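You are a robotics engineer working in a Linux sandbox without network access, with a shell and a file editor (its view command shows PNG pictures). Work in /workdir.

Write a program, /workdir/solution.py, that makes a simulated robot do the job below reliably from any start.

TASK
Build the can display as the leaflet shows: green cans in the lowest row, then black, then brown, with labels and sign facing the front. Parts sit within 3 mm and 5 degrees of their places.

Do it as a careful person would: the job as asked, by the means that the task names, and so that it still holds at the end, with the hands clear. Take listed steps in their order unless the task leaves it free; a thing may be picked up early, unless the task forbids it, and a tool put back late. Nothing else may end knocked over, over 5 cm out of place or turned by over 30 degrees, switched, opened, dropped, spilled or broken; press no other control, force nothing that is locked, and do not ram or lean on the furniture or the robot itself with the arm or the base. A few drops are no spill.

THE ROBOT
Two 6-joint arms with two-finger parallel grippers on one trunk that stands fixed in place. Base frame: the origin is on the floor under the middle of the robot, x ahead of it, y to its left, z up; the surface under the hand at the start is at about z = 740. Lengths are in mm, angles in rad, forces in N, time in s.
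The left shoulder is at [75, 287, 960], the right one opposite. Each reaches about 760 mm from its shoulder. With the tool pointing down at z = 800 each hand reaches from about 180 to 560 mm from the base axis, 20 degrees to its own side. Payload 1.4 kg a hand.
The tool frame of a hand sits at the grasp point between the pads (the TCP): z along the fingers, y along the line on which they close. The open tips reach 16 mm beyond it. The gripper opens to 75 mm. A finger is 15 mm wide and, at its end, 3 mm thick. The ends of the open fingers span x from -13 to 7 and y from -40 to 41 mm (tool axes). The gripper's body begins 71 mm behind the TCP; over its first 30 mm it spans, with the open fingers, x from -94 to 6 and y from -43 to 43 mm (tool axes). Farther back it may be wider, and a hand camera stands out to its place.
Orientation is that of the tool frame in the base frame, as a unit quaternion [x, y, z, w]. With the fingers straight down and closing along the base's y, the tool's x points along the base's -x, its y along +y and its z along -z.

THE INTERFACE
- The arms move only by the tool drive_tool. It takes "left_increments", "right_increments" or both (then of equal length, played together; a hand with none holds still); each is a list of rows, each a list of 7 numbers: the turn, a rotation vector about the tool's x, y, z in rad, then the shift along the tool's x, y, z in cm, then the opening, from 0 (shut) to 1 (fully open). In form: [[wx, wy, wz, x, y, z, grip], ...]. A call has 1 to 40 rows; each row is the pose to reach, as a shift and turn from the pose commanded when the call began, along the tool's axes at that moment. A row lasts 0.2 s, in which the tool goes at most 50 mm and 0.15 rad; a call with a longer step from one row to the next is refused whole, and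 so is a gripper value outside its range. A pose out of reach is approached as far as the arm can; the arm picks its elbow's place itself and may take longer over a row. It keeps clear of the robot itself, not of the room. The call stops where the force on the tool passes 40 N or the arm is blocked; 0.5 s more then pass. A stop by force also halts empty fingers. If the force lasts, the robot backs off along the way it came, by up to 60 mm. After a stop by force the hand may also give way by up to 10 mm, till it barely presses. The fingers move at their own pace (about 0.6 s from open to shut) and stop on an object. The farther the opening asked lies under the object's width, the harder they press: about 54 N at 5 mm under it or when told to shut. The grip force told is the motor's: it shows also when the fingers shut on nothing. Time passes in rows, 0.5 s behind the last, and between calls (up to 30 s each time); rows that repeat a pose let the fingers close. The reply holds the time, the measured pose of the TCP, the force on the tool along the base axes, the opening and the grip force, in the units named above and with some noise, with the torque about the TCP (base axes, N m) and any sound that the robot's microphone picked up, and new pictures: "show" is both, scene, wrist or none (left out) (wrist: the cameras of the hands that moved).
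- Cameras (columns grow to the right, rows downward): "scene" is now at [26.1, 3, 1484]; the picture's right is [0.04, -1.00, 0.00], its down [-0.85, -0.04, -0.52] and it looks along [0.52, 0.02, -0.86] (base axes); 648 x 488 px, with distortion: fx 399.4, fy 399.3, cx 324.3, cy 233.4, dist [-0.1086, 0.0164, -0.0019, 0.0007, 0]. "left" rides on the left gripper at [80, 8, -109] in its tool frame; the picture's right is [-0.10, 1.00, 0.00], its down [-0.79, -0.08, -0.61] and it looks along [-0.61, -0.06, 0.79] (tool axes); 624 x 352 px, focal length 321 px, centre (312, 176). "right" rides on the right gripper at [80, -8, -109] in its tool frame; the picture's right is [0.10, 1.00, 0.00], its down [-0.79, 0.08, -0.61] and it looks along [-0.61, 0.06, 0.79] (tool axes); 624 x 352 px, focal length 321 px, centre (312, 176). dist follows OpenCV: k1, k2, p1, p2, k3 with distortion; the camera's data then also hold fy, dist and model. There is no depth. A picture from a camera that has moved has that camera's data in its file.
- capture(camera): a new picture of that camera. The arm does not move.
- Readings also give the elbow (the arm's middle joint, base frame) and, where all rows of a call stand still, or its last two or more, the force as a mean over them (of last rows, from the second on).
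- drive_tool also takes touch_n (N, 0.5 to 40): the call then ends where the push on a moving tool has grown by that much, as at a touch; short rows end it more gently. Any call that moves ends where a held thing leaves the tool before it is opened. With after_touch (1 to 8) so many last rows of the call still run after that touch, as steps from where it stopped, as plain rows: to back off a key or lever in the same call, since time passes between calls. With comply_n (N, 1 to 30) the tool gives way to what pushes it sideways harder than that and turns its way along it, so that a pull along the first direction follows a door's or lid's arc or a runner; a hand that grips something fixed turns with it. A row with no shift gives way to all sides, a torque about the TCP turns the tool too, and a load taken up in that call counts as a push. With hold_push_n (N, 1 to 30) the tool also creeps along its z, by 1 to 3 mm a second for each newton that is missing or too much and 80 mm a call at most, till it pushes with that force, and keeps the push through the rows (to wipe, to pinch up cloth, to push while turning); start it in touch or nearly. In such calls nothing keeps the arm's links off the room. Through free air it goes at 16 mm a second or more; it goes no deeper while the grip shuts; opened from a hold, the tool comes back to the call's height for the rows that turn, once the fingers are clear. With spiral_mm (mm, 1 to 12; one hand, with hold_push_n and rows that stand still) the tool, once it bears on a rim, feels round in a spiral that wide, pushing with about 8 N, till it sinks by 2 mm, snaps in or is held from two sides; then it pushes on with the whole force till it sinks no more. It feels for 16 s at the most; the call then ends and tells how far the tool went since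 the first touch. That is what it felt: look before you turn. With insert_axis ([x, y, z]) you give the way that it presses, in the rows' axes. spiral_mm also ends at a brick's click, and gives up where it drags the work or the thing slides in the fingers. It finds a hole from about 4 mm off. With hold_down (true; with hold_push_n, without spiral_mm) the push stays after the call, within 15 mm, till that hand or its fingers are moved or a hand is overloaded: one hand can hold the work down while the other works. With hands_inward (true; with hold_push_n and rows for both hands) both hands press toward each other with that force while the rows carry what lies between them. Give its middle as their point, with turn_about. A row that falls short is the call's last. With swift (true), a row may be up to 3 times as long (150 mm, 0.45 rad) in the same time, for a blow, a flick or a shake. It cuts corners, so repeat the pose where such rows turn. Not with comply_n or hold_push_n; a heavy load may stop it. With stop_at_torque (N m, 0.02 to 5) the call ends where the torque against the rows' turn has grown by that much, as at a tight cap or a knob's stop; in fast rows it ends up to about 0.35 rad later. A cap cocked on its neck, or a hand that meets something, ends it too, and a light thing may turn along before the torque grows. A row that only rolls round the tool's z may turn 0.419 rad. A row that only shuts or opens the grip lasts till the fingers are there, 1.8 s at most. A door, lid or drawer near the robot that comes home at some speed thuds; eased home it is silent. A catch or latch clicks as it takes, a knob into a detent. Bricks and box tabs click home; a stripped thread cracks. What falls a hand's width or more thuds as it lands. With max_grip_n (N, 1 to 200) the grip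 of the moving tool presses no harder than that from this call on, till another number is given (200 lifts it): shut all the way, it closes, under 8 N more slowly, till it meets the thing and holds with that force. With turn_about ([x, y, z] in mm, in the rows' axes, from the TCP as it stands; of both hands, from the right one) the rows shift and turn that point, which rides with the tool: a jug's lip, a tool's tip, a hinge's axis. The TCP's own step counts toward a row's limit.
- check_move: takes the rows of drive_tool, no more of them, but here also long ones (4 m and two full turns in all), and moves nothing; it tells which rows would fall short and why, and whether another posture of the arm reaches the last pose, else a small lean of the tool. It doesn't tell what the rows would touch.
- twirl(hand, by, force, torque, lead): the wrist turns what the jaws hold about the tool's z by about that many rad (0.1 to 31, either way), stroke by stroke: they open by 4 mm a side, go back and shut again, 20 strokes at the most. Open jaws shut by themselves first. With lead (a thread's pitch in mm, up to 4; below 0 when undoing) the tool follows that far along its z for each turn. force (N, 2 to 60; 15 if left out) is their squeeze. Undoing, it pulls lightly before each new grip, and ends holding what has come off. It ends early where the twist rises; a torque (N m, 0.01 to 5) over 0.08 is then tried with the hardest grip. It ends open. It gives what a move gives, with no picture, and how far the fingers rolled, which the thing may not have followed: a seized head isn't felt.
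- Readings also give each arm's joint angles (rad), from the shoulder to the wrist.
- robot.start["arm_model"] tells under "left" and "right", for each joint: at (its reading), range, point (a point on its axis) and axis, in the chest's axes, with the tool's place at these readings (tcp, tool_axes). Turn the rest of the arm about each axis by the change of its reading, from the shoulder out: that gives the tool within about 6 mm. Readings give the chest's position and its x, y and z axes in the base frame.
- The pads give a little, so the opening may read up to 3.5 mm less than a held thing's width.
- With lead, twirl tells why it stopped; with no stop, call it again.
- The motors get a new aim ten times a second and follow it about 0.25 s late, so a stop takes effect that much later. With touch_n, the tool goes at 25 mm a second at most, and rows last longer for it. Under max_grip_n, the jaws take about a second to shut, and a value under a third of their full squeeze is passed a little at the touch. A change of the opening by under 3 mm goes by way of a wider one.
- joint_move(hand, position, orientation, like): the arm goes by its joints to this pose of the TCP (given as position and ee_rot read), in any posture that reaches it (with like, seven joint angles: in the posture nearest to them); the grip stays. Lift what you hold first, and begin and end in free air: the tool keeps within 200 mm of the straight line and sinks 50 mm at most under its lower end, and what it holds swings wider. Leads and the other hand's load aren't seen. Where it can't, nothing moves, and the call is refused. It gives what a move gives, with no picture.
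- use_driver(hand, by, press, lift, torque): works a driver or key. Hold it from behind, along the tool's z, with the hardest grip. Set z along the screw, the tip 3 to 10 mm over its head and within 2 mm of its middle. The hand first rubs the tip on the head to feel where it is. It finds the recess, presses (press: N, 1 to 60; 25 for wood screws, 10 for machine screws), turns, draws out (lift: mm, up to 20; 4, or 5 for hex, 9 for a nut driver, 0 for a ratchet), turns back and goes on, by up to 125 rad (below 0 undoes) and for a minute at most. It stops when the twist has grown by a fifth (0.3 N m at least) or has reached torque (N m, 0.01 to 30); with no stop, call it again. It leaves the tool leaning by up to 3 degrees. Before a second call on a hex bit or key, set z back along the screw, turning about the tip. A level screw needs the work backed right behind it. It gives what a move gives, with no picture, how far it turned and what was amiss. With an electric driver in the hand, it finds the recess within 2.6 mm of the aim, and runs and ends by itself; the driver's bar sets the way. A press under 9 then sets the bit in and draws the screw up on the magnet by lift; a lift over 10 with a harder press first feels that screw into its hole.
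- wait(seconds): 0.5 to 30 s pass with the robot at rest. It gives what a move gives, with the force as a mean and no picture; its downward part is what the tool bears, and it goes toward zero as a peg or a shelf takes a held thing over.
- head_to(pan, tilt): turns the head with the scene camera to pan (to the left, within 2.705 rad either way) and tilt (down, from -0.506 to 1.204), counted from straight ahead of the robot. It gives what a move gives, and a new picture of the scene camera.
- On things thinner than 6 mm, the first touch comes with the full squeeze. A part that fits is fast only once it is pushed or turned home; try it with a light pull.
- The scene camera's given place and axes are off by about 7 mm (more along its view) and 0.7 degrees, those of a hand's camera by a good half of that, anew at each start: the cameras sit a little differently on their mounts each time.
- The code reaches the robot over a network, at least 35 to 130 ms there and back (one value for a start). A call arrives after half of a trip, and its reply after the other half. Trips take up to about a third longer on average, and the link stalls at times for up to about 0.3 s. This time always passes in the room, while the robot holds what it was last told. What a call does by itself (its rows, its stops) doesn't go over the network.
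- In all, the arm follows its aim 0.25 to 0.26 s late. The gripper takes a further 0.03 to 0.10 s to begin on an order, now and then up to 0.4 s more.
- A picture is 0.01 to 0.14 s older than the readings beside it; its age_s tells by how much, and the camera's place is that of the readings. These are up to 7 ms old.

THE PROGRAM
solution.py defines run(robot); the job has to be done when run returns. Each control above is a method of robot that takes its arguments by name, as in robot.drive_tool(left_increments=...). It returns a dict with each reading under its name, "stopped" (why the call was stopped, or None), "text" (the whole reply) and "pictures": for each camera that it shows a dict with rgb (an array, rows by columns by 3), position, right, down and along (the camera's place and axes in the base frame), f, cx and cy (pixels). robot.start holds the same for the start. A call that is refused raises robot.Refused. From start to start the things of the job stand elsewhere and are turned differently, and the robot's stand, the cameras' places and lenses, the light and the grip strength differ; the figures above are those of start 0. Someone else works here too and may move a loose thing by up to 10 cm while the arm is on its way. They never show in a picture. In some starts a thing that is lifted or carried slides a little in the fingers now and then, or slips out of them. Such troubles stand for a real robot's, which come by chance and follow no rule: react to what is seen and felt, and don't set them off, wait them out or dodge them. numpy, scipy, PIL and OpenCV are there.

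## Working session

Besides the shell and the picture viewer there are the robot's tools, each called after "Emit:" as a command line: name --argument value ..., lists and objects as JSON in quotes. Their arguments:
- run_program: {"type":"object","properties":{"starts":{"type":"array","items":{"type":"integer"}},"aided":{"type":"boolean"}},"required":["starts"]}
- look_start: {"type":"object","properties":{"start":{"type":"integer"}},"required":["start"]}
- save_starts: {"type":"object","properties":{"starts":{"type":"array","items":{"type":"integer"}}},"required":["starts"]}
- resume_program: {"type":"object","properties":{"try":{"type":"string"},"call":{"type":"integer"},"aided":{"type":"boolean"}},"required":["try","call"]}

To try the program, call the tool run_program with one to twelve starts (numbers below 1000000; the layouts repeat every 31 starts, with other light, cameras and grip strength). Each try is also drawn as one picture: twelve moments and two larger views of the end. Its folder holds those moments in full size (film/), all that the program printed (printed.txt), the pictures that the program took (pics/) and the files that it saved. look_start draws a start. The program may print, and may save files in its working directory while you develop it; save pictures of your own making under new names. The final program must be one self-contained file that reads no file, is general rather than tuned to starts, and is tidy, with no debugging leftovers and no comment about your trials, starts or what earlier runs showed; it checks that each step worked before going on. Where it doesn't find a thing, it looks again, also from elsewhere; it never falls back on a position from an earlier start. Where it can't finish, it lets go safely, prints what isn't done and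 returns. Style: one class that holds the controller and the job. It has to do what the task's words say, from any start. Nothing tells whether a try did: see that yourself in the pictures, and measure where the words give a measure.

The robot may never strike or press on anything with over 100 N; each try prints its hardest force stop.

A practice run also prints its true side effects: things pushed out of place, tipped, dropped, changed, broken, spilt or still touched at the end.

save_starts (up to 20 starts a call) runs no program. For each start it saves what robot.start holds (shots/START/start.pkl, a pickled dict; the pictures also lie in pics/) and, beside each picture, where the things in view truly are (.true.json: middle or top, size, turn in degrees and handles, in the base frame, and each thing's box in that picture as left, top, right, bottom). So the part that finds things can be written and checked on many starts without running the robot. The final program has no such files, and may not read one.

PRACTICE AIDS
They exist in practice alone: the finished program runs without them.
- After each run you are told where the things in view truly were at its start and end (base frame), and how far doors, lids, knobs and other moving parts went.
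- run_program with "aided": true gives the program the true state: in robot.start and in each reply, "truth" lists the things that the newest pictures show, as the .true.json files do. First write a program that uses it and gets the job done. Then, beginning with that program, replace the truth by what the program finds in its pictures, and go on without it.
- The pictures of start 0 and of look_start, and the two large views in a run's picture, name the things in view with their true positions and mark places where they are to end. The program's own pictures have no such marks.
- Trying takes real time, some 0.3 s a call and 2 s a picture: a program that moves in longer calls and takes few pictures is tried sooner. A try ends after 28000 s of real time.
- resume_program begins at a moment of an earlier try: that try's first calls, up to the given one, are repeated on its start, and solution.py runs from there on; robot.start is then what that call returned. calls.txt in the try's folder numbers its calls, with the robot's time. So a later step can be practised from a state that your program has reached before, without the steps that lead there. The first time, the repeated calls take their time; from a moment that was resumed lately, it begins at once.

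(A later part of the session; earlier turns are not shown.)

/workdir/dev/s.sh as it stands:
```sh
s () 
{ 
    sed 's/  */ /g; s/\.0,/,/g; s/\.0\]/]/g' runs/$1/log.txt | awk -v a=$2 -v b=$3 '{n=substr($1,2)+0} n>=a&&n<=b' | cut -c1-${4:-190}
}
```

Emit:
run_program --starts '[41,42,77,50,51,52,53,54,56,57,60,61]' --aided true

```text
start 41: the program ran to its end; ended at 1918 s after 1014 calls; force stops 2, the hardest at 40 N; side effects: none; picture: runs/039_start41/film.png
truly, at the start (base frame, mm): display base middle [479.0, 31.0, 752.0], turned 174.0 degrees; stepped side middle [374.0, -135.0, 835.0], turned 2.0 degrees; stepped side middle [376.0, -180.0, 835.0], turned 2.0 degrees; three-well shelf middle [266.0, 318.0, 746.0], turned -88.0 degrees; slim sweet corn tuna can middle [291.0, -298.0, 768.0], turned -124.0 degrees; slim sweet corn tuna can middle [388.0, -407.0, 768.0], turned -69.0 degrees; slim sweet corn tuna can middle [613.0, -294.0, 768.0], turned -79.0 degrees; three-well shelf middle [443.0, 333.0, 746.0], turned -69.0 degrees; slim hot pepper tuna can middle [281.0, -424.0, 768.0], turned -55.0 degrees; slim hot pepper tuna can middle [577.0, -208.0, 768.0], turned -53.0 degrees; slim hot pepper tuna can middle [589.0, -426.0, 768.0], turned -95.0 degrees; two-well shelf middle [597.0, 369.0, 746.0], turned -91.0 degrees; slim sweet pepper tuna can middle [433.0, -296.0, 768.0], turned -32.0 degrees; slim sweet pepper tuna can middle [517.0, -344.0, 768.0], turned -104.0 degrees; header sign middle [378.0, -225.0, 778.0], turned -178.0 degrees; panel rest middle [376.0, -180.0, 750.0], turned -88.0 degrees
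truly, at the end (base frame, mm): display base middle [365.0, 18.0, 752.0], turned -91.0 degrees; stepped side middle [367.0, 132.0, 838.0], turned -1.0 degrees; stepped side middle [364.0, -98.0, 838.0], turned -1.0 degrees; three-well shelf middle [353.0, 18.0, 815.0], turned 89.0 degrees; slim sweet corn tuna can middle [291.0, -298.0, 768.0], turned -124.0 degrees; slim sweet corn tuna can middle [388.0, -407.0, 768.0], turned -69.0 degrees; slim sweet corn tuna can middle [613.0, -294.0, 768.0], turned -79.0 degrees; three-well shelf middle [290.0, 19.0, 785.0], turned -91.0 degrees; slim hot pepper tuna can middle [281.0, -424.0, 768.0], turned -55.0 degrees; slim hot pepper tuna can middle [355.0, 94.0, 844.0], turned -92.0 degrees; slim hot pepper tuna can middle [354.0, 19.0, 844.0], turned -91.0 degrees; two-well shelf middle [415.0, 17.0, 845.0], turned 89.0 degrees; slim sweet pepper tuna can middle [416.0, -22.0, 874.0], turned -101.0 degrees; slim sweet pepper tuna can middle [415.0, 58.0, 874.0], turned -91.0 degrees; header sign middle [458.0, 15.0, 932.0], turned -91.0 degrees; tuna fillet tin middle [290.0, -530.0, 753.0], turned -87.0 degrees
[203] Setback: the left arm stopped: stopped in row 9 (left hand): the held thing left the tool; the commanded pose is now the measured one
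[204] Setback: a part slipped out of the left hand
[310] Setback: the left arm fell short
[315] Setback: the left arm stopped: stopped in row 3 (left hand): the force on the tool passed its limit at 40 N (the readings are from after the stop); the commanded pose is now the measured one
[342] Setback: the fingers shut to 2 mm, not on the short row
[346] Setback: the left arm stopped: stopped in row 8 (left hand): the force on the tool passed its limit at 40 N (the readings are from after the stop); the commanded pose is now the measured one
[382] Setback: the fingers shut to 0 mm, not on the short row
[885] Setback: the black can 2 of the middle row did not go in
[899] Setback: the right arm fell short
[902] Setback: the right arm fell short
[905] Setback: the right arm fell short
[908] Setback: the right arm fell short
[911] Setback: the right arm fell short
[917] Setback: a can was not as it had been
[981] Setback: the right arm fell short
[984] Setback: the right arm fell short
[987] Setback: the right arm fell short
[990] Setback: the right arm fell short
[993] Setback: the right arm fell short
[996] Setback: the right arm fell short
[1001] Setback: the right arm fell short
[1005] Setback: the right arm fell short
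[1008] Setback: no can is within reach
[1009] Setback: no can is within reach
[1010] Setback: no can is within reach
[1011] Setback: no can is within reach
[1012] Setback: no can is within reach
[1013] Setback: no can is within reach
[1013] Not done: black can 3 of the middle row, green can 1 of the lowest row, green can 2 of the lowest row, green can 3 of the lowest row
wall 3469 cpu 324 {'head_to': 2, 'drive_tool': 2455, 'capture': 526, 'joint_move': 12} calls 1013 t 1907.8 placed 10

start 42: the program ran to its end; ended at 1231 s after 603 calls; force stops 0; side effects: none; picture: runs/039_start42/film.png
truly, at the start (base frame, mm): display base middle [374.0, 39.0, 752.0], turned -91.0 degrees; stepped side middle [503.0, -145.0, 835.0], turned -1.0 degrees; stepped side middle [502.0, -190.0, 835.0], turned -1.0 degrees; three-well shelf middle [294.0, 338.0, 746.0], turned -81.0 degrees; slim sweet corn tuna can middle [321.0, -181.0, 768.0], turned -99.0 degrees; slim sweet corn tuna can middle [279.0, -313.0, 768.0], turned -86.0 degrees; slim sweet corn tuna can middle [554.0, -305.0, 768.0], turned -45.0 degrees; three-well shelf middle [454.0, 329.0, 746.0], turned -95.0 degrees; slim hot pepper tuna can middle [303.0, -417.0, 768.0], turned 29.0 degrees; slim hot pepper tuna can middle [471.0, -305.0, 768.0], turned -45.0 degrees; slim hot pepper tuna can middle [670.0, -296.0, 768.0], turned -118.0 degrees; two-well shelf middle [604.0, 328.0, 746.0], turned 78.0 degrees; slim sweet pepper tuna can middle [381.0, -316.0, 768.0], turned -39.0 degrees; slim sweet pepper tuna can middle [444.0, -416.0, 768.0], turned -116.0 degrees; header sign middle [501.0, -235.0, 778.0], turned 179.0 degrees; panel rest middle [502.0, -190.0, 750.0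], turned -91.0 degrees
truly, at the end (base frame, mm): display base middle [374.0, 39.0, 752.0], turned -91.0 degrees; stepped side middle [377.0, 154.0, 838.0], turned -1.0 degrees; stepped side middle [373.0, -76.0, 838.0], turned -1.0 degrees; three-well shelf middle [362.0, 39.0, 815.0], turned -91.0 degrees; slim sweet corn tuna can middle [299.0, 40.0, 814.0], turned -90.0 degrees; slim sweet corn tuna can middle [297.0, -34.0, 814.0], turned -92.0 degrees; slim sweet corn tuna can middle [300.0, 116.0, 814.0], turned -92.0 degrees; three-well shelf middle [299.0, 40.0, 785.0], turned 89.0 degrees; slim hot pepper tuna can middle [361.0, -35.0, 844.0], turned -92.0 degrees; slim hot pepper tuna can middle [363.0, 113.0, 844.0], turned -93.0 degrees; slim hot pepper tuna can middle [362.0, 40.0, 844.0], turned -92.0 degrees; two-well shelf middle [424.0, 38.0, 845.0], turned -91.0 degrees; slim sweet pepper tuna can middle [425.0, 79.0, 874.0], turned -92.0 degrees; slim sweet pepper tuna can middle [423.0, -3.0, 874.0], turned -91.0 degrees; header sign middle [467.0, 38.0, 932.0], turned -91.0 degrees; tuna fillet tin middle [290.0, -530.0, 753.0], turned -87.0 degrees
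[603] The display is built.
wall 2095 cpu 211 {'head_to': 3, 'drive_tool': 1316, 'capture': 394} calls 603 t 1231.4 placed 14

start 77: the program ran to its end; ended at 1076 s after 540 calls; force stops 0; side effects: none; picture: runs/039_start77/film.png
truly, at the start (base frame, mm): display base middle [426.0, 43.0, 752.0], turned -87.0 degrees; stepped side middle [470.0, -140.0, 835.0], turned -2.0 degrees; stepped side middle [469.0, -185.0, 835.0], turned -2.0 degrees; three-well shelf middle [352.0, 356.0, 746.0], turned -77.0 degrees; slim sweet corn tuna can middle [355.0, -305.0, 768.0], turned -125.0 degrees; slim sweet corn tuna can middle [438.0, -387.0, 768.0], turned -65.0 degrees; slim sweet corn tuna can middle [610.0, -306.0, 768.0], turned -75.0 degrees; three-well shelf middle [486.0, 343.0, 746.0], turned -89.0 degrees; slim hot pepper tuna can middle [337.0, -422.0, 768.0], turned -45.0 degrees; slim hot pepper tuna can middle [521.0, -305.0, 768.0], turned -45.0 degrees; slim hot pepper tuna can middle [736.0, -340.0, 768.0], turned -8.0 degrees; two-well shelf middle [634.0, 321.0, 746.0], turned -87.0 degrees; slim sweet pepper tuna can middle [438.0, -305.0, 768.0], turned -45.0 degrees; slim sweet pepper tuna can middle [542.0, -423.0, 768.0], turned -144.0 degrees; header sign middle [467.0, -230.0, 778.0], turned 178.0 degrees; tuna fillet tin middle [340.0, -530.0, 753.0], turned -87.0 degrees
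truly, at the end (base frame, mm): display base middle [374.0, 13.0, 752.0], turned -91.0 degrees; stepped side middle [376.0, 128.0, 838.0], turned -1.0 degrees; stepped side middle [373.0, -102.0, 838.0], turned -1.0 degrees; three-well shelf middle [300.0, 14.0, 785.0], turned -91.0 degrees; slim sweet corn tuna can middle [299.0, 14.0, 814.0], turned -91.0 degrees; slim sweet corn tuna can middle [300.0, 90.0, 814.0], turned -92.0 degrees; slim sweet corn tuna can middle [298.0, -62.0, 814.0], turned -91.0 degrees; three-well shelf middle [361.0, 13.0, 815.0], turned 89.0 degrees; slim hot pepper tuna can middle [360.0, 13.0, 844.0], turned -88.0 degrees; slim hot pepper tuna can middle [362.0, 88.0, 844.0], turned -91.0 degrees; slim hot pepper tuna can middle [359.0, -61.0, 844.0], turned -91.0 degrees; two-well shelf middle [423.0, 13.0, 845.0], turned 89.0 degrees; slim sweet pepper tuna can middle [423.0, -27.0, 874.0], turned -91.0 degrees; slim sweet pepper tuna can middle [424.0, 52.0, 874.0], turned -91.0 degrees; header sign middle [467.0, 12.0, 932.0], turned -91.0 degrees; tuna fillet tin middle [340.0, -530.0, 753.0], turned -87.0 degrees
[540] The display is built.
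wall 1881 cpu 212 {'head_to': 2, 'drive_tool': 1138, 'capture': 356} calls 540 t 1076.1 placed 14

start 50: the program ran to its end; ended at 1191 s after 590 calls; force stops 0; side effects: none; picture: runs/039_start50/film.png
truly, at the start (base frame, mm): display base middle [436.0, -3.0, 752.0], turned -84.0 degrees; stepped side middle [381.0, -193.0, 835.0], turned -2.0 degrees; stepped side middle [379.0, -238.0, 835.0], turned -2.0 degrees; three-well shelf middle [347.0, 294.0, 746.0], turned -84.0 degrees; slim sweet corn tuna can middle [281.0, -346.0, 768.0], turned -88.0 degrees; slim sweet corn tuna can middle [388.0, -437.0, 768.0], turned -65.0 degrees; slim sweet corn tuna can middle [672.0, -272.0, 768.0], turned -97.0 degrees; three-well shelf middle [626.0, 149.0, 746.0], turned 93.0 degrees; slim hot pepper tuna can middle [279.0, -457.0, 768.0], turned 86.0 degrees; slim hot pepper tuna can middle [563.0, -285.0, 768.0], turned -68.0 degrees; slim hot pepper tuna can middle [576.0, -377.0, 768.0], turned -153.0 degrees; two-well shelf middle [508.0, 304.0, 746.0], turned -87.0 degrees; slim sweet pepper tuna can middle [366.0, -355.0, 768.0], turned -40.0 degrees; slim sweet pepper tuna can middle [534.0, -470.0, 768.0], turned -139.0 degrees; header sign middle [378.0, -283.0, 778.0], turned 178.0 degrees; tuna fillet tin middle [290.0, -580.0, 753.0], turned -87.0 degrees
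truly, at the end (base frame, mm): display base middle [378.0, 0.0, 752.0], turned -91.0 degrees; stepped side middle [380.0, 115.0, 838.0], turned -1.0 degrees; stepped side middle [378.0, -115.0, 838.0], turned -1.0 degrees; three-well shelf middle [304.0, 1.0, 785.0], turned -91.0 degrees; slim sweet corn tuna can middle [303.0, 0.0, 814.0], turned -91.0 degrees; slim sweet corn tuna can middle [306.0, 77.0, 814.0], turned -92.0 degrees; slim sweet corn tuna can middle [304.0, -73.0, 814.0], turned -92.0 degrees; three-well shelf middle [366.0, 0.0, 815.0], turned 89.0 degrees; slim hot pepper tuna can middle [365.0, -75.0, 844.0], turned -91.0 degrees; slim hot pepper tuna can middle [365.0, 1.0, 844.0], turned -91.0 degrees; slim hot pepper tuna can middle [367.0, 76.0, 844.0], turned -91.0 degrees; two-well shelf middle [427.0, 0.0, 845.0], turned 89.0 degrees; slim sweet pepper tuna can middle [426.0, -41.0, 874.0], turned -91.0 degrees; slim sweet pepper tuna can middle [428.0, 41.0, 874.0], turned -91.0 degrees; header sign middle [471.0, 0.0, 932.0], turned -91.0 degrees; panel rest middle [380.0, -236.0, 750.0], turned -92.0 degrees
[590] The display is built.
wall 2083 cpu 218 {'head_to': 3, 'drive_tool': 1283, 'capture': 386} calls 590 t 1190.8 placed 14

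start 51: the program ran to its end; ended at 1204 s after 597 calls; force stops 0; side effects: none; picture: runs/039_start51/film.png
truly, at the start (base frame, mm): display base middle [439.0, -1.0, 752.0], turned 175.0 degrees; stepped side middle [414.0, -184.0, 835.0], turned 6.0 degrees; stepped side middle [419.0, -229.0, 835.0], turned 6.0 degrees; three-well shelf middle [307.0, 278.0, 746.0], turned 103.0 degrees; slim sweet corn tuna can middle [305.0, -355.0, 768.0], turned -125.0 degrees; slim sweet corn tuna can middle [388.0, -437.0, 768.0], turned -65.0 degrees; slim sweet corn tuna can middle [573.0, -347.0, 768.0], turned -47.0 degrees; three-well shelf middle [432.0, 286.0, 746.0], turned -94.0 degrees; slim hot pepper tuna can middle [289.0, -449.0, 768.0], turned -88.0 degrees; slim hot pepper tuna can middle [471.0, -355.0, 768.0], turned -45.0 degrees; slim hot pepper tuna can middle [617.0, -463.0, 768.0], turned -96.0 degrees; two-well shelf middle [568.0, 317.0, 746.0], turned 67.0 degrees; slim sweet pepper tuna can middle [388.0, -355.0, 768.0], turned -45.0 degrees; slim sweet pepper tuna can middle [532.0, -467.0, 768.0], turned -117.0 degrees; header sign middle [423.0, -274.0, 778.0], turned -174.0 degrees; panel rest middle [419.0, -229.0, 750.0], turned -84.0 degrees
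truly, at the end (base frame, mm): display base middle [369.0, 1.0, 752.0], turned -91.0 degrees; stepped side middle [372.0, 116.0, 838.0], turned -1.0 degrees; stepped side middle [367.0, -114.0, 838.0], turned -1.0 degrees; three-well shelf middle [294.0, 2.0, 785.0], turned 89.0 degrees; slim sweet corn tuna can middle [292.0, -72.0, 814.0], turned -91.0 degrees; slim sweet corn tuna can middle [295.0, 76.0, 814.0], turned -89.0 degrees; slim sweet corn tuna can middle [293.0, 1.0, 814.0], turned -91.0 degrees; three-well shelf middle [356.0, 2.0, 815.0], turned 89.0 degrees; slim hot pepper tuna can middle [357.0, 3.0, 844.0], turned -91.0 degrees; slim hot pepper tuna can middle [359.0, 77.0, 844.0], turned -92.0 degrees; slim hot pepper tuna can middle [354.0, -74.0, 844.0], turned -92.0 degrees; two-well shelf middle [419.0, 0.0, 845.0], turned -92.0 degrees; slim sweet pepper tuna can middle [421.0, 41.0, 874.0], turned -94.0 degrees; slim sweet pepper tuna can middle [417.0, -40.0, 874.0], turned -92.0 degrees; header sign middle [462.0, -2.0, 932.0], turned -91.0 degrees; panel rest middle [418.0, -226.0, 750.0], turned -83.0 degrees
[597] The display is built.
wall 2099 cpu 226 {'head_to': 2, 'drive_tool': 1273, 'capture': 411} calls 597 t 1203.5 placed 14

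start 52: the program ran to its end; ended at 1536 s after 790 calls; force stops 0; side effects: none; picture: runs/039_start52/film.png
truly, at the start (base frame, mm): display base middle [490.0, 106.0, 752.0], turned -1.0 degrees; stepped side middle [503.0, -71.0, 835.0], turned 2.0 degrees; stepped side middle [504.0, -116.0, 835.0], turned 2.0 degrees; three-well shelf middle [297.0, 300.0, 746.0], turned -92.0 degrees; slim sweet corn tuna can middle [317.0, -113.0, 768.0], turned 23.0 degrees; slim sweet corn tuna can middle [380.0, -349.0, 768.0], turned -71.0 degrees; slim sweet corn tuna can middle [675.0, -243.0, 768.0], turned -36.0 degrees; three-well shelf middle [435.0, 388.0, 746.0], turned -75.0 degrees; slim hot pepper tuna can middle [290.0, -227.0, 768.0], turned -47.0 degrees; slim hot pepper tuna can middle [496.0, -237.0, 768.0], turned -45.0 degrees; slim hot pepper tuna can middle [580.0, -310.0, 768.0], turned -99.0 degrees; two-well shelf middle [641.0, 470.0, 746.0], turned 2.0 degrees; slim sweet pepper tuna can middle [380.0, -243.0, 768.0], turned -48.0 degrees; slim sweet pepper tuna can middle [466.0, -344.0, 768.0], turned -112.0 degrees; header sign middle [505.0, -161.0, 778.0], turned -178.0 degrees; tuna fillet tin middle [290.0, -480.0, 753.0], turned -87.0 degrees
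truly, at the end (base frame, mm): display base middle [361.0, 87.0, 752.0], turned -91.0 degrees; stepped side middle [363.0, 202.0, 838.0], turned -1.0 degrees; stepped side middle [360.0, -28.0, 838.0], turned -1.0 degrees; three-well shelf middle [348.0, 87.0, 815.0], turned 89.0 degrees; slim sweet corn tuna can middle [289.0, 161.0, 814.0], turned -95.0 degrees; slim sweet corn tuna can middle [287.0, 87.0, 814.0], turned -91.0 degrees; slim sweet corn tuna can middle [286.0, 13.0, 814.0], turned -91.0 degrees; three-well shelf middle [286.0, 87.0, 785.0], turned -91.0 degrees; slim hot pepper tuna can middle [348.0, 13.0, 844.0], turned -91.0 degrees; slim hot pepper tuna can middle [349.0, 161.0, 844.0], turned -93.0 degrees; slim hot pepper tuna can middle [347.0, 86.0, 844.0], turned -90.0 degrees; two-well shelf middle [411.0, 86.0, 845.0], turned -91.0 degrees; slim sweet pepper tuna can middle [410.0, 45.0, 874.0], turned -90.0 degrees; slim sweet pepper tuna can middle [411.0, 125.0, 874.0], turned -92.0 degrees; header sign middle [454.0, 86.0, 932.0], turned -91.0 degrees; tuna fillet tin middle [290.0, -480.0, 753.0], turned -87.0 degrees
[334] Setback: the right arm stopped: stopped in row 10 (right hand): the held thing left the tool; the commanded pose is now the measured one
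[335] Setback: a part slipped out of the right hand
[358] Setback: the right arm stopped: stopped in row 11 (right hand): the held thing left the tool; the commanded pose is now the measured one
[359] Setback: a part slipped out of the right hand
[790] The display is built.
wall 2560 cpu 268 {'head_to': 2, 'drive_tool': 1656, 'capture': 448} calls 790 t 1536.1 placed 14

start 53: the program ran to its end; ended at 1395 s after 694 calls; force stops 0; side effects: none; picture: runs/039_start53/film.png
truly, at the start (base frame, mm): display base middle [475.0, -10.0, 752.0], turned 8.0 degrees; stepped side middle [468.0, -189.0, 835.0], turned 4.0 degrees; stepped side middle [470.0, -234.0, 835.0], turned 4.0 degrees; three-well shelf middle [362.0, 307.0, 746.0], turned -92.0 degrees; slim sweet corn tuna can middle [325.0, -341.0, 768.0], turned -114.0 degrees; slim sweet corn tuna can middle [438.0, -437.0, 768.0], turned -65.0 degrees; slim sweet corn tuna can middle [619.0, -348.0, 768.0], turned -46.0 degrees; three-well shelf middle [464.0, 314.0, 746.0], turned -92.0 degrees; slim hot pepper tuna can middle [311.0, -437.0, 768.0], turned -60.0 degrees; slim hot pepper tuna can middle [521.0, -355.0, 768.0], turned -45.0 degrees; slim hot pepper tuna can middle [716.0, -381.0, 768.0], turned -147.0 degrees; two-well shelf middle [693.0, 273.0, 746.0], turned -84.0 degrees; slim sweet pepper tuna can middle [433.0, -353.0, 768.0], turned -42.0 degrees; slim sweet pepper tuna can middle [556.0, -432.0, 768.0], turned -87.0 degrees; header sign middle [473.0, -279.0, 778.0], turned -176.0 degrees; tuna fillet tin middle [340.0, -580.0, 753.0], turned -87.0 degrees
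truly, at the end (base frame, mm): display base middle [368.0, -6.0, 752.0], turned -91.0 degrees; stepped side middle [369.0, 109.0, 838.0], turned 0.0 degrees; stepped side middle [367.0, -121.0, 838.0], turned 0.0 degrees; three-well shelf middle [355.0, -7.0, 815.0], turned 89.0 degrees; slim sweet corn tuna can middle [294.0, 70.0, 814.0], turned -91.0 degrees; slim sweet corn tuna can middle [291.0, -82.0, 814.0], turned -91.0 degrees; slim sweet corn tuna can middle [293.0, -7.0, 814.0], turned -91.0 degrees; three-well shelf middle [293.0, -6.0, 785.0], turned 89.0 degrees; slim hot pepper tuna can middle [356.0, -7.0, 844.0], turned -93.0 degrees; slim hot pepper tuna can middle [355.0, 69.0, 844.0], turned -90.0 degrees; slim hot pepper tuna can middle [354.0, -81.0, 844.0], turned -91.0 degrees; two-well shelf middle [418.0, -7.0, 845.0], turned 89.0 degrees; slim sweet pepper tuna can middle [418.0, 33.0, 874.0], turned -91.0 degrees; slim sweet pepper tuna can middle [418.0, -46.0, 874.0], turned -92.0 degrees; header sign middle [461.0, -6.0, 932.0], turned -90.0 degrees; tuna fillet tin middle [340.0, -580.0, 753.0], turned -87.0 degrees
[694] The display is built.
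wall 2285 cpu 235 {'head_to': 2, 'drive_tool': 1453, 'capture': 407} calls 694 t 1394.7 placed 14

start 54: the program ran to its end; ended at 1953 s after 959 calls; force stops 0; side effects: cd can pepper1 on the floor; picture: runs/039_start54/film.png
truly, at the start (base frame, mm): display base middle [452.0, -20.0, 752.0], turned -88.0 degrees; stepped side middle [491.0, -194.0, 835.0], turned -1.0 degrees; stepped side middle [491.0, -239.0, 835.0], turned -1.0 degrees; three-well shelf middle [363.0, 286.0, 746.0], turned 111.0 degrees; slim sweet corn tuna can middle [353.0, -353.0, 768.0], turned -149.0 degrees; slim sweet corn tuna can middle [438.0, -437.0, 768.0], turned -65.0 degrees; slim sweet corn tuna can middle [655.0, -354.0, 768.0], turned -78.0 degrees; three-well shelf middle [521.0, 279.0, 746.0], turned -89.0 degrees; slim hot pepper tuna can middle [323.0, -462.0, 768.0], turned -76.0 degrees; slim hot pepper tuna can middle [521.0, -355.0, 768.0], turned -45.0 degrees; slim hot pepper tuna can middle [602.0, -456.0, 768.0], turned -108.0 degrees; two-well shelf middle [632.0, 275.0, 746.0], turned 102.0 degrees; slim sweet pepper tuna can middle [438.0, -355.0, 768.0], turned -45.0 degrees; slim sweet pepper tuna can middle [521.0, -437.0, 768.0], turned -125.0 degrees; header sign middle [490.0, -284.0, 778.0], turned 179.0 degrees; tuna fillet tin middle [340.0, -580.0, 753.0], turned -87.0 degrees
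truly, at the end (base frame, mm): display base middle [436.0, 48.0, 752.0], turned -62.0 degrees; stepped side middle [383.0, 149.0, 838.0], turned 28.0 degrees; stepped side middle [491.0, -53.0, 839.0], turned 28.0 degrees; three-well shelf middle [371.0, 13.0, 785.0], turned 118.0 degrees; slim sweet corn tuna can middle [269.0, -74.0, 766.0], turned 124.0 degrees; slim sweet corn tuna can middle [438.0, -437.0, 768.0], turned -65.0 degrees; slim sweet corn tuna can middle [655.0, -354.0, 768.0], turned -78.0 degrees; three-well shelf middle [425.0, 42.0, 815.0], turned -62.0 degrees; slim hot pepper tuna can middle [323.0, -462.0, 768.0], turned -76.0 degrees; slim hot pepper tuna can middle [389.0, 109.0, 844.0], turned -52.0 degrees; two-well shelf middle [480.0, 71.0, 845.0], turned -62.0 degrees; slim sweet pepper tuna can middle [461.0, 107.0, 874.0], turned -47.0 degrees; slim sweet pepper tuna can middle [504.0, 42.0, 875.0], turned -111.0 degrees; header sign middle [522.0, 365.0, 742.0], turned 46.0 degrees; tuna fillet tin middle [340.0, -580.0, 753.0], turned -87.0 degrees
[572] Setback: the brown can 2 of the top row did not go in
[830] Setback: the right arm fell short
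[833] Setback: the right arm fell short
[838] Setback: the right arm fell short
[845] Setback: the right arm fell short
[846] Setback: no clear way for the right arm
[853] Setback: no clear way for the right arm
[876] Setback: a can is not to be found
[940] Setback: the left arm stopped: stopped in row 15 (left hand): the arm was blocked; the commanded pose is now the measured one
[944] Setback: the left arm stopped: stopped in row 9 (left hand): the arm was blocked; the commanded pose is now the measured one
[953] Setback: the left arm stopped: stopped in row 23 (left hand): the arm was blocked; the commanded pose is now the measured one
[955] Setback: the left arm stopped: stopped in row 7 (left hand): the arm was blocked; the commanded pose is now the measured one
[956] Setback: the left arm stopped: stopped in row 15 (left hand): the arm was blocked; the commanded pose is now the measured one
[957] Setback: the left arm stopped: stopped in row 3 (left hand): the arm was blocked; the commanded pose is now the measured one
[958] Setback: the left arm stopped: stopped in row 5 (left hand): the arm was blocked; the commanded pose is now the measured one
[959] Not done: black can 2 of the middle row, black can 3 of the middle row, green can 1 of the lowest row, green can 2 of the lowest row, green can 3 of the lowest row
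wall 3555 cpu 391 {'head_to': 3, 'drive_tool': 2400, 'capture': 577, 'joint_move': 3} calls 959 t 1953.1 placed 9

start 56: the program ran to its end; ended at 1228 s after 597 calls; force stops 0; side effects: none; picture: runs/039_start56/film.png
truly, at the start (base frame, mm): display base middle [427.0, 6.0, 752.0], turned -5.0 degrees; stepped side middle [490.0, -192.0, 835.0], turned 2.0 degrees; stepped side middle [492.0, -237.0, 835.0], turned 2.0 degrees; three-well shelf middle [343.0, 295.0, 746.0], turned -75.0 degrees; slim sweet corn tuna can middle [349.0, -353.0, 768.0], turned -122.0 degrees; slim sweet corn tuna can middle [438.0, -437.0, 768.0], turned -65.0 degrees; slim sweet corn tuna can middle [725.0, -273.0, 768.0], turned -10.0 degrees; three-well shelf middle [465.0, 306.0, 746.0], turned -86.0 degrees; slim hot pepper tuna can middle [352.0, -434.0, 768.0], turned -79.0 degrees; slim hot pepper tuna can middle [523.0, -353.0, 768.0], turned -43.0 degrees; slim hot pepper tuna can middle [628.0, -474.0, 768.0], turned -95.0 degrees; two-well shelf middle [559.0, 294.0, 746.0], turned -89.0 degrees; slim sweet pepper tuna can middle [439.0, -354.0, 768.0], turned -74.0 degrees; slim sweet pepper tuna can middle [608.0, -355.0, 768.0], turned -118.0 degrees; header sign middle [494.0, -282.0, 778.0], turned -178.0 degrees; panel rest middle [492.0, -237.0, 750.0], turned -88.0 degrees
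truly, at the end (base frame, mm): display base middle [368.0, -4.0, 752.0], turned -90.0 degrees; stepped side middle [368.0, 111.0, 838.0], turned 0.0 degrees; stepped side middle [367.0, -119.0, 838.0], turned 0.0 degrees; three-well shelf middle [293.0, -4.0, 785.0], turned 90.0 degrees; slim sweet corn tuna can middle [292.0, -4.0, 814.0], turned -91.0 degrees; slim sweet corn tuna can middle [293.0, 71.0, 814.0], turned -91.0 degrees; slim sweet corn tuna can middle [292.0, -80.0, 814.0], turned -90.0 degrees; three-well shelf middle [354.0, -4.0, 815.0], turned 90.0 degrees; slim hot pepper tuna can middle [355.0, -3.0, 844.0], turned -91.0 degrees; slim hot pepper tuna can middle [355.0, 72.0, 844.0], turned -90.0 degrees; slim hot pepper tuna can middle [353.0, -80.0, 844.0], turned -89.0 degrees; two-well shelf middle [416.0, -4.0, 845.0], turned 90.0 degrees; slim sweet pepper tuna can middle [417.0, -45.0, 874.0], turned -90.0 degrees; slim sweet pepper tuna can middle [416.0, 35.0, 874.0], turned -89.0 degrees; header sign middle [460.0, -4.0, 932.0], turned -90.0 degrees; tuna fillet tin middle [340.0, -580.0, 753.0], turned -87.0 degrees
[286] Setback: a can was not as it had been
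[597] The display is built.
wall 2057 cpu 220 {'head_to': 3, 'drive_tool': 1258, 'capture': 390} calls 597 t 1227.9 placed 14

start 57: the program ran to its end; ended at 2011 s after 890 calls; force stops 0; side effects: none; picture: runs/039_start57/film.png
truly, at the start (base frame, mm): display base middle [491.0, -9.0, 752.0], turned -98.0 degrees; stepped side middle [485.0, -190.0, 835.0], turned 0.0 degrees; stepped side middle [485.0, -235.0, 835.0], turned 0.0 degrees; three-well shelf middle [307.0, 256.0, 746.0], turned 89.0 degrees; slim sweet corn tuna can middle [339.0, -354.0, 768.0], turned -128.0 degrees; slim sweet corn tuna can middle [438.0, -437.0, 768.0], turned -65.0 degrees; slim sweet corn tuna can middle [633.0, -337.0, 768.0], turned -43.0 degrees; three-well shelf middle [459.0, 292.0, 746.0], turned -97.0 degrees; slim hot pepper tuna can middle [357.0, -455.0, 768.0], turned -78.0 degrees; slim hot pepper tuna can middle [540.0, -353.0, 768.0], turned -48.0 degrees; slim hot pepper tuna can middle [689.0, -448.0, 768.0], turned -145.0 degrees; two-well shelf middle [569.0, 293.0, 746.0], turned -93.0 degrees; slim sweet pepper tuna can middle [434.0, -350.0, 768.0], turned -42.0 degrees; slim sweet pepper tuna can middle [604.0, -463.0, 768.0], turned -105.0 degrees; header sign middle [485.0, -280.0, 778.0], turned -180.0 degrees; tuna fillet tin middle [340.0, -580.0, 753.0], turned -87.0 degrees
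truly, at the end (base frame, mm): display base middle [371.0, 0.0, 752.0], turned -88.0 degrees; stepped side middle [367.0, 115.0, 838.0], turned 2.0 degrees; stepped side middle [374.0, -115.0, 838.0], turned 2.0 degrees; three-well shelf middle [296.0, -2.0, 785.0], turned -89.0 degrees; slim sweet corn tuna can middle [293.0, 72.0, 814.0], turned -88.0 degrees; slim sweet corn tuna can middle [295.0, -1.0, 814.0], turned -89.0 degrees; slim sweet corn tuna can middle [298.0, -76.0, 814.0], turned -89.0 degrees; three-well shelf middle [357.0, 0.0, 815.0], turned 92.0 degrees; slim hot pepper tuna can middle [357.0, -1.0, 844.0], turned -88.0 degrees; slim hot pepper tuna can middle [354.0, 74.0, 844.0], turned -88.0 degrees; slim hot pepper tuna can middle [360.0, -75.0, 844.0], turned -89.0 degrees; two-well shelf middle [419.0, 2.0, 845.0], turned 92.0 degrees; slim sweet pepper tuna can middle [417.0, 41.0, 874.0], turned -88.0 degrees; slim sweet pepper tuna can middle [419.0, -38.0, 874.0], turned -87.0 degrees; header sign middle [464.0, 3.0, 932.0], turned -88.0 degrees; tuna fillet tin middle [340.0, -580.0, 753.0], turned -87.0 degrees
[130] Setback: the right arm fell short
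[274] Setback: a short row was not where it had been
[279] Setback: a short row was not where it had been
[284] Setback: a short row was not where it had been
[298] Setback: a short row was not where it had been
[334] Setback: the left arm stopped: stopped in row 9 (left hand): the held thing left the tool; the commanded pose is now the measured one
[335] Setback: a part slipped out of the left hand
[492] Setback: the right arm stopped: stopped in row 10 (right hand): the held thing left the tool; the commanded pose is now the measured one
[493] Setback: a part slipped out of the right hand
[524] Setback: the right arm fell short
[537] Setback: a can was not where it had been
[600] Setback: a can was not where it had been
[617] Setback: a can was not where it had been
[890] The display is built.
wall 3207 cpu 578 {'head_to': 2, 'drive_tool': 1934, 'capture': 478, 'joint_move': 2} calls 890 t 2010.7 placed 14

start 60: the program ran to its end; ended at 1073 s after 537 calls; force stops 0; side effects: none; picture: runs/039_start60/film.png
truly, at the start (base frame, mm): display base middle [472.0, 88.0, 752.0], turned -95.0 degrees; stepped side middle [454.0, -93.0, 835.0], turned -1.0 degrees; stepped side middle [453.0, -138.0, 835.0], turned -1.0 degrees; three-well shelf middle [311.0, 390.0, 746.0], turned -75.0 degrees; slim sweet corn tuna can middle [263.0, -243.0, 768.0], turned -1.0 degrees; slim sweet corn tuna can middle [388.0, -337.0, 768.0], turned -65.0 degrees; slim sweet corn tuna can middle [554.0, -255.0, 768.0], turned -45.0 degrees; three-well shelf middle [435.0, 412.0, 746.0], turned -86.0 degrees; slim hot pepper tuna can middle [285.0, -359.0, 768.0], turned -70.0 degrees; slim hot pepper tuna can middle [471.0, -255.0, 768.0], turned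 -45.0 degrees; slim hot pepper tuna can middle [651.0, -292.0, 768.0], turned -123.0 degrees; two-well shelf middle [620.0, 398.0, 746.0], turned -107.0 degrees; slim sweet pepper tuna can middle [386.0, -255.0, 768.0], turned -67.0 degrees; slim sweet pepper tuna can middle [555.0, -360.0, 768.0], turned -110.0 degrees; header sign middle [452.0, -183.0, 778.0], turned 179.0 degrees; panel rest middle [453.0, -138.0, 750.0], turned -91.0 degrees
truly, at the end (base frame, mm): display base middle [367.0, 68.0, 752.0], turned -90.0 degrees; stepped side middle [367.0, 183.0, 838.0], turned 0.0 degrees; stepped side middle [365.0, -47.0, 838.0], turned 0.0 degrees; three-well shelf middle [291.0, 68.0, 785.0], turned 90.0 degrees; slim sweet corn tuna can middle [290.0, -8.0, 814.0], turned -88.0 degrees; slim sweet corn tuna can middle [291.0, 142.0, 814.0], turned -88.0 degrees; slim sweet corn tuna can middle [291.0, 67.0, 814.0], turned -90.0 degrees; three-well shelf middle [353.0, 67.0, 815.0], turned 90.0 degrees; slim hot pepper tuna can middle [352.0, -7.0, 844.0], turned -92.0 degrees; slim hot pepper tuna can middle [353.0, 141.0, 844.0], turned -89.0 degrees; slim hot pepper tuna can middle [352.0, 66.0, 844.0], turned -89.0 degrees; two-well shelf middle [415.0, 67.0, 845.0], turned 90.0 degrees; slim sweet pepper tuna can middle [414.0, 106.0, 874.0], turned -88.0 degrees; slim sweet pepper tuna can middle [414.0, 28.0, 874.0], turned -91.0 degrees; header sign middle [459.0, 67.0, 932.0], turned -90.0 degrees; tuna fillet tin middle [290.0, -480.0, 753.0], turned -87.0 degrees
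[537] The display is built.
wall 1882 cpu 214 {'head_to': 2, 'drive_tool': 1144, 'capture': 330} calls 537 t 1073.3 placed 14

start 61: the program ran to its end; ended at 1236 s after 626 calls; force stops 0; side effects: none; picture: runs/039_start61/film.png
truly, at the start (base frame, mm): display base middle [493.0, 46.0, 752.0], turned -94.0 degrees; stepped side middle [490.0, -134.0, 835.0], turned 2.0 degrees; stepped side middle [492.0, -179.0, 835.0], turned 2.0 degrees; three-well shelf middle [314.0, 283.0, 746.0], turned 90.0 degrees; slim sweet corn tuna can middle [340.0, -295.0, 768.0], turned -108.0 degrees; slim sweet corn tuna can middle [438.0, -387.0, 768.0], turned -65.0 degrees; slim sweet corn tuna can middle [688.0, -233.0, 768.0], turned -63.0 degrees; three-well shelf middle [442.0, 346.0, 746.0], turned -93.0 degrees; slim hot pepper tuna can middle [328.0, -380.0, 768.0], turned -76.0 degrees; slim hot pepper tuna can middle [567.0, -293.0, 768.0], turned -73.0 degrees; slim hot pepper tuna can middle [736.0, -377.0, 768.0], turned -150.0 degrees; two-well shelf middle [639.0, 362.0, 746.0], turned 109.0 degrees; slim sweet pepper tuna can middle [312.0, -187.0, 768.0], turned -40.0 degrees; slim sweet pepper tuna can middle [558.0, -420.0, 768.0], turned -159.0 degrees; header sign middle [493.0, -224.0, 778.0], turned -178.0 degrees; tuna fillet tin middle [340.0, -530.0, 753.0], turned -87.0 degrees
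truly, at the end (base frame, mm): display base middle [372.0, 17.0, 752.0], turned -90.0 degrees; stepped side middle [372.0, 132.0, 838.0], turned 0.0 degrees; stepped side middle [371.0, -98.0, 838.0], turned 0.0 degrees; three-well shelf middle [296.0, 17.0, 785.0], turned -90.0 degrees; slim sweet corn tuna can middle [295.0, 16.0, 814.0], turned -88.0 degrees; slim sweet corn tuna can middle [297.0, 91.0, 814.0], turned -89.0 degrees; slim sweet corn tuna can middle [295.0, -58.0, 814.0], turned -87.0 degrees; three-well shelf middle [359.0, 17.0, 815.0], turned 90.0 degrees; slim hot pepper tuna can middle [359.0, 18.0, 844.0], turned -90.0 degrees; slim hot pepper tuna can middle [359.0, 93.0, 844.0], turned -90.0 degrees; slim hot pepper tuna can middle [360.0, -59.0, 844.0], turned -92.0 degrees; two-well shelf middle [421.0, 17.0, 845.0], turned 90.0 degrees; slim sweet pepper tuna can middle [422.0, 58.0, 874.0], turned -91.0 degrees; slim sweet pepper tuna can middle [422.0, -22.0, 874.0], turned -90.0 degrees; header sign middle [464.0, 17.0, 932.0], turned -90.0 degrees; tuna fillet tin middle [340.0, -530.0, 753.0], turned -87.0 degrees
[454] Setback: the right arm stopped: stopped in row 13 (right hand): the held thing left the tool; the commanded pose is now the measured one
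[455] Setback: a part slipped out of the right hand
[626] The display is built.
wall 2011 cpu 224 {'head_to': 2, 'drive_tool': 1250, 'capture': 352} calls 626 t 1235.9 placed 14
```

```bash
cd /workdir; . dev/s.sh; s 039_start54 385 600 165 | grep -v "lined\|post\|  miss" | head -60
```

```text
[390 744s] look left 11 seen; sign6*0.42/1.00/1 side4*0.15/1.00/3 can11:0.85/1.00/2
[391 744s] work False (3.0 4.0 5.0|1 -1 -1) [426, -42, 879] -93.0 1 z[850, 908]
[407 771s] work False (4.0 5.2 5.5|2 -1 0) [427, -44, 879] -93.0 2 z[849, 908]
[419 793s] look left 9 seen; sign6*0.44/1.00/0 side4*0.19/1.00/0 can9*0.43/1.00/3 can11:0.82/1.00/1
[420 793s] look right 5 seen; can11:0.72/1.00/6 side5*0.33/1.00/16
[420 793s] work False (6.0 4.2 5.1|1 -1 -1) [427, -44, 879] -94.0 1 z[850, 908]
[438 825s] look left 9 seen; sign6*0.48/1.00/0 side4*0.22/1.00/0 can11:0.85/1.00/0 can9*0.35/1.00/0
[439 825s] look right 4 seen; can11:0.75/1.00/3 sign6*0.48/1.00/9 side5*0.20/1.00/8
[439 825s] work False (5.4 3.5 5.6|1 -1 -1) [427, -42, 879] -93.0 1 z[851, 908]
[453 856s] look left 10 seen; sign6*0.45/1.00/1 side4*0.29/1.00/15 can11:0.81/1.00/0
[454 856s] work False (7.4 1.8 5.4|1 -1 -0) [425, -46, 879] -93.0 1 z[850, 907]
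[468 880s] look left 8 seen; sign6*0.48/1.00/1 side4*0.18/1.00/1 can9*0.41/1.00/0 can11:0.86/1.00/2 side5*0.48/1.00/1
[469 880s] look right 5 seen; can11:0.76/1.00/2 side5*0.13/1.00/16
[469 880s] work False (3.7 4.5 5.1|1 -1 -1) [427, -41, 880] -93.0 1 z[851, 908]
[487 911s] look left 9 seen; sign6*0.49/1.00/0 side4*0.22/1.00/3 can9*0.39/1.00/1 can11:0.81/1.00/1
[488 911s] look right 3 seen; shor3*0.44/1.00/3 can11:0.77/1.00/1 can9*0.39/0.02/16 side5*0.20/1.00/1
[488 911s] work False (0.3 3.3 5.9|1 -0 -0) [426, -41, 879] -93.0 1 z[851, 908]
[509 943s] work False (2.7 1.9 5.6|1 -0 -0) [425, -41, 879] -93.0 0 z[851, 907]
[528 979s] look left 10 seen; sign6*0.46/1.00/1 side4*0.10/1.00/0 can11:0.81/1.00/1
[529 979s] work False (3.5 2.7 5.1|1 -0 -0) [426, -42, 879] -93.0 1 z[851, 908]
[538 992s] look right 6 seen; can11:0.76/1.00/1
[540 998s] look left 10 seen; sign6*0.45/1.00/0 side4*0.09/1.00/1 can11:0.74/1.00/3
[541 998s] work False (4.6 1.7 5.2|1 -1 -0) [425, -43, 879] -93.0 1 z[850, 907]
[556 1021s] work False (5.0 2.0 5.2|1 -1 0) [425, -43, 879] -93.0 1 z[850, 907]
[572 1046s] work False (6.8 5.0 6.1|3 -1 -0) [428, -45, 879] -93.0 2 z[850, 908]
[572 1046s] PRINT Setback: the brown can 2 of the top row did not go in
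[577 1063s] look right 1 seen; base0*0.06/0.02/1 can11:0.76/1.00/1
[580 1069s] let go can11 est [ 628.1 -104.6 752.9] yaw -43.5 tilt 2.3 TRUE [620, -93, 768] -46.0 0 z[740, 796]
[582 1069s] reach right can11 est [635.6 -97.8 739.8] yaw -44.9 tilt 0.4 TRUE [620, -93, 768] -46.0 0 z[740, 796] grasp 64 [ 0. 0. 38.] tilt 40
[588 1080s] shut 51.7 off [-2.9 1. -4. ] [-0.3 -0.2 -0.1]
[591 1084s] look right 1 seen; can11*0.68/0.01/4
[592 1084s] insert brown can 2 of the top row
```

```bash
cd /workdir; . dev/s.sh; s 039_start54 600 880 165 | grep -v "lined\|post\|  miss\|hint" | head -70
```

```text
[602 1110s] look left 11 seen;
[603 1110s] look right 5 seen; can11*0.85/0.03/2
[603 1110s] miss can11 1.1 0.5 0.1 [-1.1 -0. 0.4] [ 0.1 0.2 -0.1] [424, -40, 874] -92.0 0 z[846, 902]
[603 1110s] work True (-1.1 -0.1 0.3|0 0 -0) [424, -40, 874] -92.0 0 z[846, 902]
[605 1116s] let go can11 est [438.8 -42.9 846.2] yaw -92.3 tilt 0.2 TRUE [424, -40, 874] -92.0 0 z[846, 902]
[607 1116s] miss can11 1.5 1.6 1.1 [-1.4 -0.4 0.9] [-1.1 0.9 -1.1] [424, -40, 874] -92.0 0 z[846, 902]
[607 1116s] STEP black can 1 of the middle row
[608 1116s] look scene 7 seen; side4*0.37/1.00/1 can13*0.31/0.02/2
[608 1116s] reach right can13 est [ 619.9 -463.3 739.9] yaw -108.3 tilt 0.0 TRUE [602, -456, 768] -108.0 0 z[740, 796] grasp 51 [ 0. 0. 38.] tilt 30
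[615 1136s] shut 51.7 off [-0.5 1.7 0.6] [-0.3 -0.2 0. ]
[618 1140s] insert black can 1 of the middle row
[633 1171s] look right 5 seen; long2*0.11/1.00/1 can13:0.72/1.00/2 side5*0.35/1.00/8 sign6*0.45/1.00/3 can14*0.29/0.04/4
[643 1195s] look left 5 seen; can13*0.22/1.00/0 sign6*0.50/1.00/0 can7*0.32/1.00/3
[644 1195s] look right 4 seen; long2*0.06/1.00/1 shor3*0.11/1.00/0 side5*0.09/1.00/0 can13:0.72/1.00/1 can14*0.29/0.10/0
[645 1195s] look left 7 seen; can13:0.78/0.42/11 can7*0.36/1.00/3
[646 1195s] look right 4 seen; long2*0.20/0.01/4 shor3*0.30/0.06/8 side5*0.32/0.02/4 can13*0.36/0.02/2
[646 1195s] miss can13 14.7 0.7 0.2 [-14.7 0.1 -1.6] [-5.2 1. 0.2] [371, 84, 850] -91.0 5 z[820, 881]
[646 1195s] work False (-14.7 0.2 -2.1|-5 1 0) [371, 84, 850] -91.0 5 z[820, 881]
[650 1204s] look right 6 seen; can13*0.16/0.06/7 can14*0.48/0.16/1
[659 1219s] look left 7 seen; can13*0.28/0.00/14 can7*0.19/1.00/1
[660 1219s] look right 7 seen; can13*0.41/0.01/15 can14*0.41/0.03/13
[661 1219s] look left 8 seen; can13:0.64/0.29/8 can7*0.20/1.00/1
[662 1219s] look right 8 seen; can13:0.77/1.00/3 can14*0.39/0.10/6
[669 1235s] look left 6 seen; can7*0.20/1.00/1 can13:0.81/1.00/1
[670 1235s] miss can13 1.3 0.5 0.3 [-1. 0.8 -0.5] [ 2.1 -0.5 0.3] [366, 79, 845] -93.0 2 z[816, 874]
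[670 1235s] work True (-1.0 1.0 -0.3|2 -1 0) [366, 79, 845] -93.0 2 z[816, 874]
[672 1240s] let go can13 est [409.6 70.6 814.9] yaw -90.7 tilt 2.1 TRUE [367, 78, 844] -93.0 0 z[816, 872]
[674 1240s] look right 9 seen; can14*0.30/0.07/3
[674 1240s] miss can13 1.7 1.0 0.5 [-1.6 0.6 0.6] [-0.5 0.8 -0.5] [367, 78, 844] -93.0 0 z[816, 872]
[674 1240s] STEP black can 2 of the middle row
[675 1240s] look scene 3 seen; long1*0.14/1.00/0 long2*0.31/1.00/6 can14*0.47/1.00/0 can12*0.10/0.01/0 sign6*0.19/1.00/0 can13*0.33/1.00/3 side5*0.32/1.00/1
[675 1240s] reach right can12 est [ 539.5 -360.8 740.1] yaw -45.7 tilt 0.0 TRUE [521, -355, 768] -45.0 0 z[740, 796] grasp 57 [ 0. 0. 38.] tilt 30
[684 1262s] look right 2 seen; base0*0.33/0.01/5
[687 1268s] shut 52.1 off [ 0.4 -1.2 -0.8] [0.2 0.3 0.1]
[689 1271s] look right 1 seen; can12*0.74/0.04/4 base0*0.36/1.00/2
[689 1271s] insert black can 2 of the middle row
[692 1282s] look left 9 seen; can7*0.24/0.07/4 can12*0.29/0.03/4
[693 1282s] look right 4 seen; long2*0.47/1.00/15 can12*0.71/0.01/7 can13*0.31/0.08/8
[694 1282s] look left 11 seen; can12:0.57/0.14/0 can8*0.15/1.00/1
[695 1282s] look right 6 seen; long2*0.43/1.00/15 can12:0.72/1.00/3 can13*0.21/1.00/1 side4*0.03/1.00/0
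[704 1303s] look left 11 seen; can12:0.65/1.00/1 can8*0.07/1.00/0
[705 1303s] look right 7 seen; can12:0.79/1.00/3 can13*0.24/1.00/1
[715 1331s] look left 8 seen; base0*0.48/0.00/1 side4*0.26/1.00/0 can8*0.22/0.03/1 can12:0.72/1.00/1 can10*0.49/1.00/2
[716 1331s] look right 2 seen; long2*0.25/0.02/14 shor3*0.61/0.02/12 side5*0.42/0.04/21 can12:0.77/1.00/4 can13*0.28/0.03/3
[716 1331s] work False (-17.2 5.1 37.5|3 2 3) [430, 47, 874] -85.0 0 z[846, 902]
[719 1338s] look left 11 seen; can7*0.24/0.04/7 can12:0.71/0.38/9 can8*0.32/0.13/6
[720 1338s] look right 7 seen; can12:0.82/1.00/2
[729 1356s] look left 10 seen; can8*0.26/0.02/3 can7*0.21/0.08/6 can12:0.73/1.00/2 can10*0.46/1.00/0
[730 1356s] look right 7 seen; can12:0.76/1.00/5
[740 1381s] look left 8 seen; can8*0.27/0.06/4 can7*0.19/0.08/5 can10*0.46/1.00/0 can12:0.74/1.00/1
[741 1381s] work False (-15.9 -4.9 32.5|8 2 1) [430, 42, 874] -83.0 0 z[846, 902]
[744 1386s] look left 10 seen; can7*0.25/0.14/1 can12:0.73/1.00/1 can10*0.35/0.00/3
[745 1386s] look right 4 seen; long2*0.36/0.02/8 shor3*0.41/1.00/1 can13*0.51/0.03/3 can12:0.68/1.00/1 side5*0.34/0.06/14
[754 1408s] look left 7 seen; side4*0.25/1.00/1 can8*0.20/0.05/4 can7*0.25/0.07/4 can12:0.60/1.00/4 can13*0.36/1.00/1 can10*0.74/0.19/32 can9*0.33/1.00/1 can14*0.09/
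[755 1408s] look right 5 seen; side5*0.25/1.00/1 sign6*0.41/1.00/1 can12:0.78/1.00/3 side4*0.31/1.00/4
[765 1433s] look left 10 seen; can8*0.18/0.03/8 can7*0.28/0.07/1 can12:0.68/0.17/2 can14*0.06/1.00/0
[766 1433s] work False (-19.7 -0.7 32.7|7 3 1) [430, 42, 874] -83.0 0 z[846, 902]
[769 1439s] look left 11 seen; can8*0.24/0.01/0 can7*0.21/1.00/0 can12:0.76/1.00/1 can14*0.01/1.00/0
[779 1457s] look left 10 seen; can8*0.23/0.06/1 can7*0.22/1.00/1 can12:0.73/1.00/2 can9*0.37/1.00/1
[784 1466s] look left 9 seen; can8*0.22/0.03/2 can7*0.20/1.00/1 can12:0.79/0.25/0
[785 1466s] miss can12 2.2 0.6 0.3 [-1.2 1.9 0.1] [1.1 0.1 0.3] 
[785 1466s] work True (-1.2 2.0 0.1|1 0 0) 
[787 1471s] let go can12 est [473.1 1.6 816.1] yaw -89.0 tilt 1.2
[788 1471s] look left 10 seen; can7*0.20/1.00/1 can8*0.32/0.05/2 can9*0.42/1.00/1
[789 1471s] miss can12 13.6 1.0 0.5 [ -0.8 -13.5 0.7] [-0.5 0.6 -0.5] 
[791 1475s] look right 9 seen; base0*0.22/1.00/0 can13*0.33/1.00/2
[791 1475s] miss can12 11.5 3.9 0.7 [ -1.9 -11.3 3.4] [ 0.2 -1.1 0.7] 
[793 1478s] look right 9 seen; can13*0.47/1.00/2 base0*0.19/1.00/0
[793 1478s] miss can12 5.5 4.3 1.1 [ 1.1 -5.3 2.6] [-3.7 -1. -1.1] 
[794 1478s] look scene 1 seen; sign6*0.29/1.00/2 shor3*0.26/1.00/2 base0*0.33/0.12/1 side4*0.18/0.09/0 long1*0.40/1.00/0 long2*0.19/1.00/2 side5*0.16/1.00/4 can13*0.
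```

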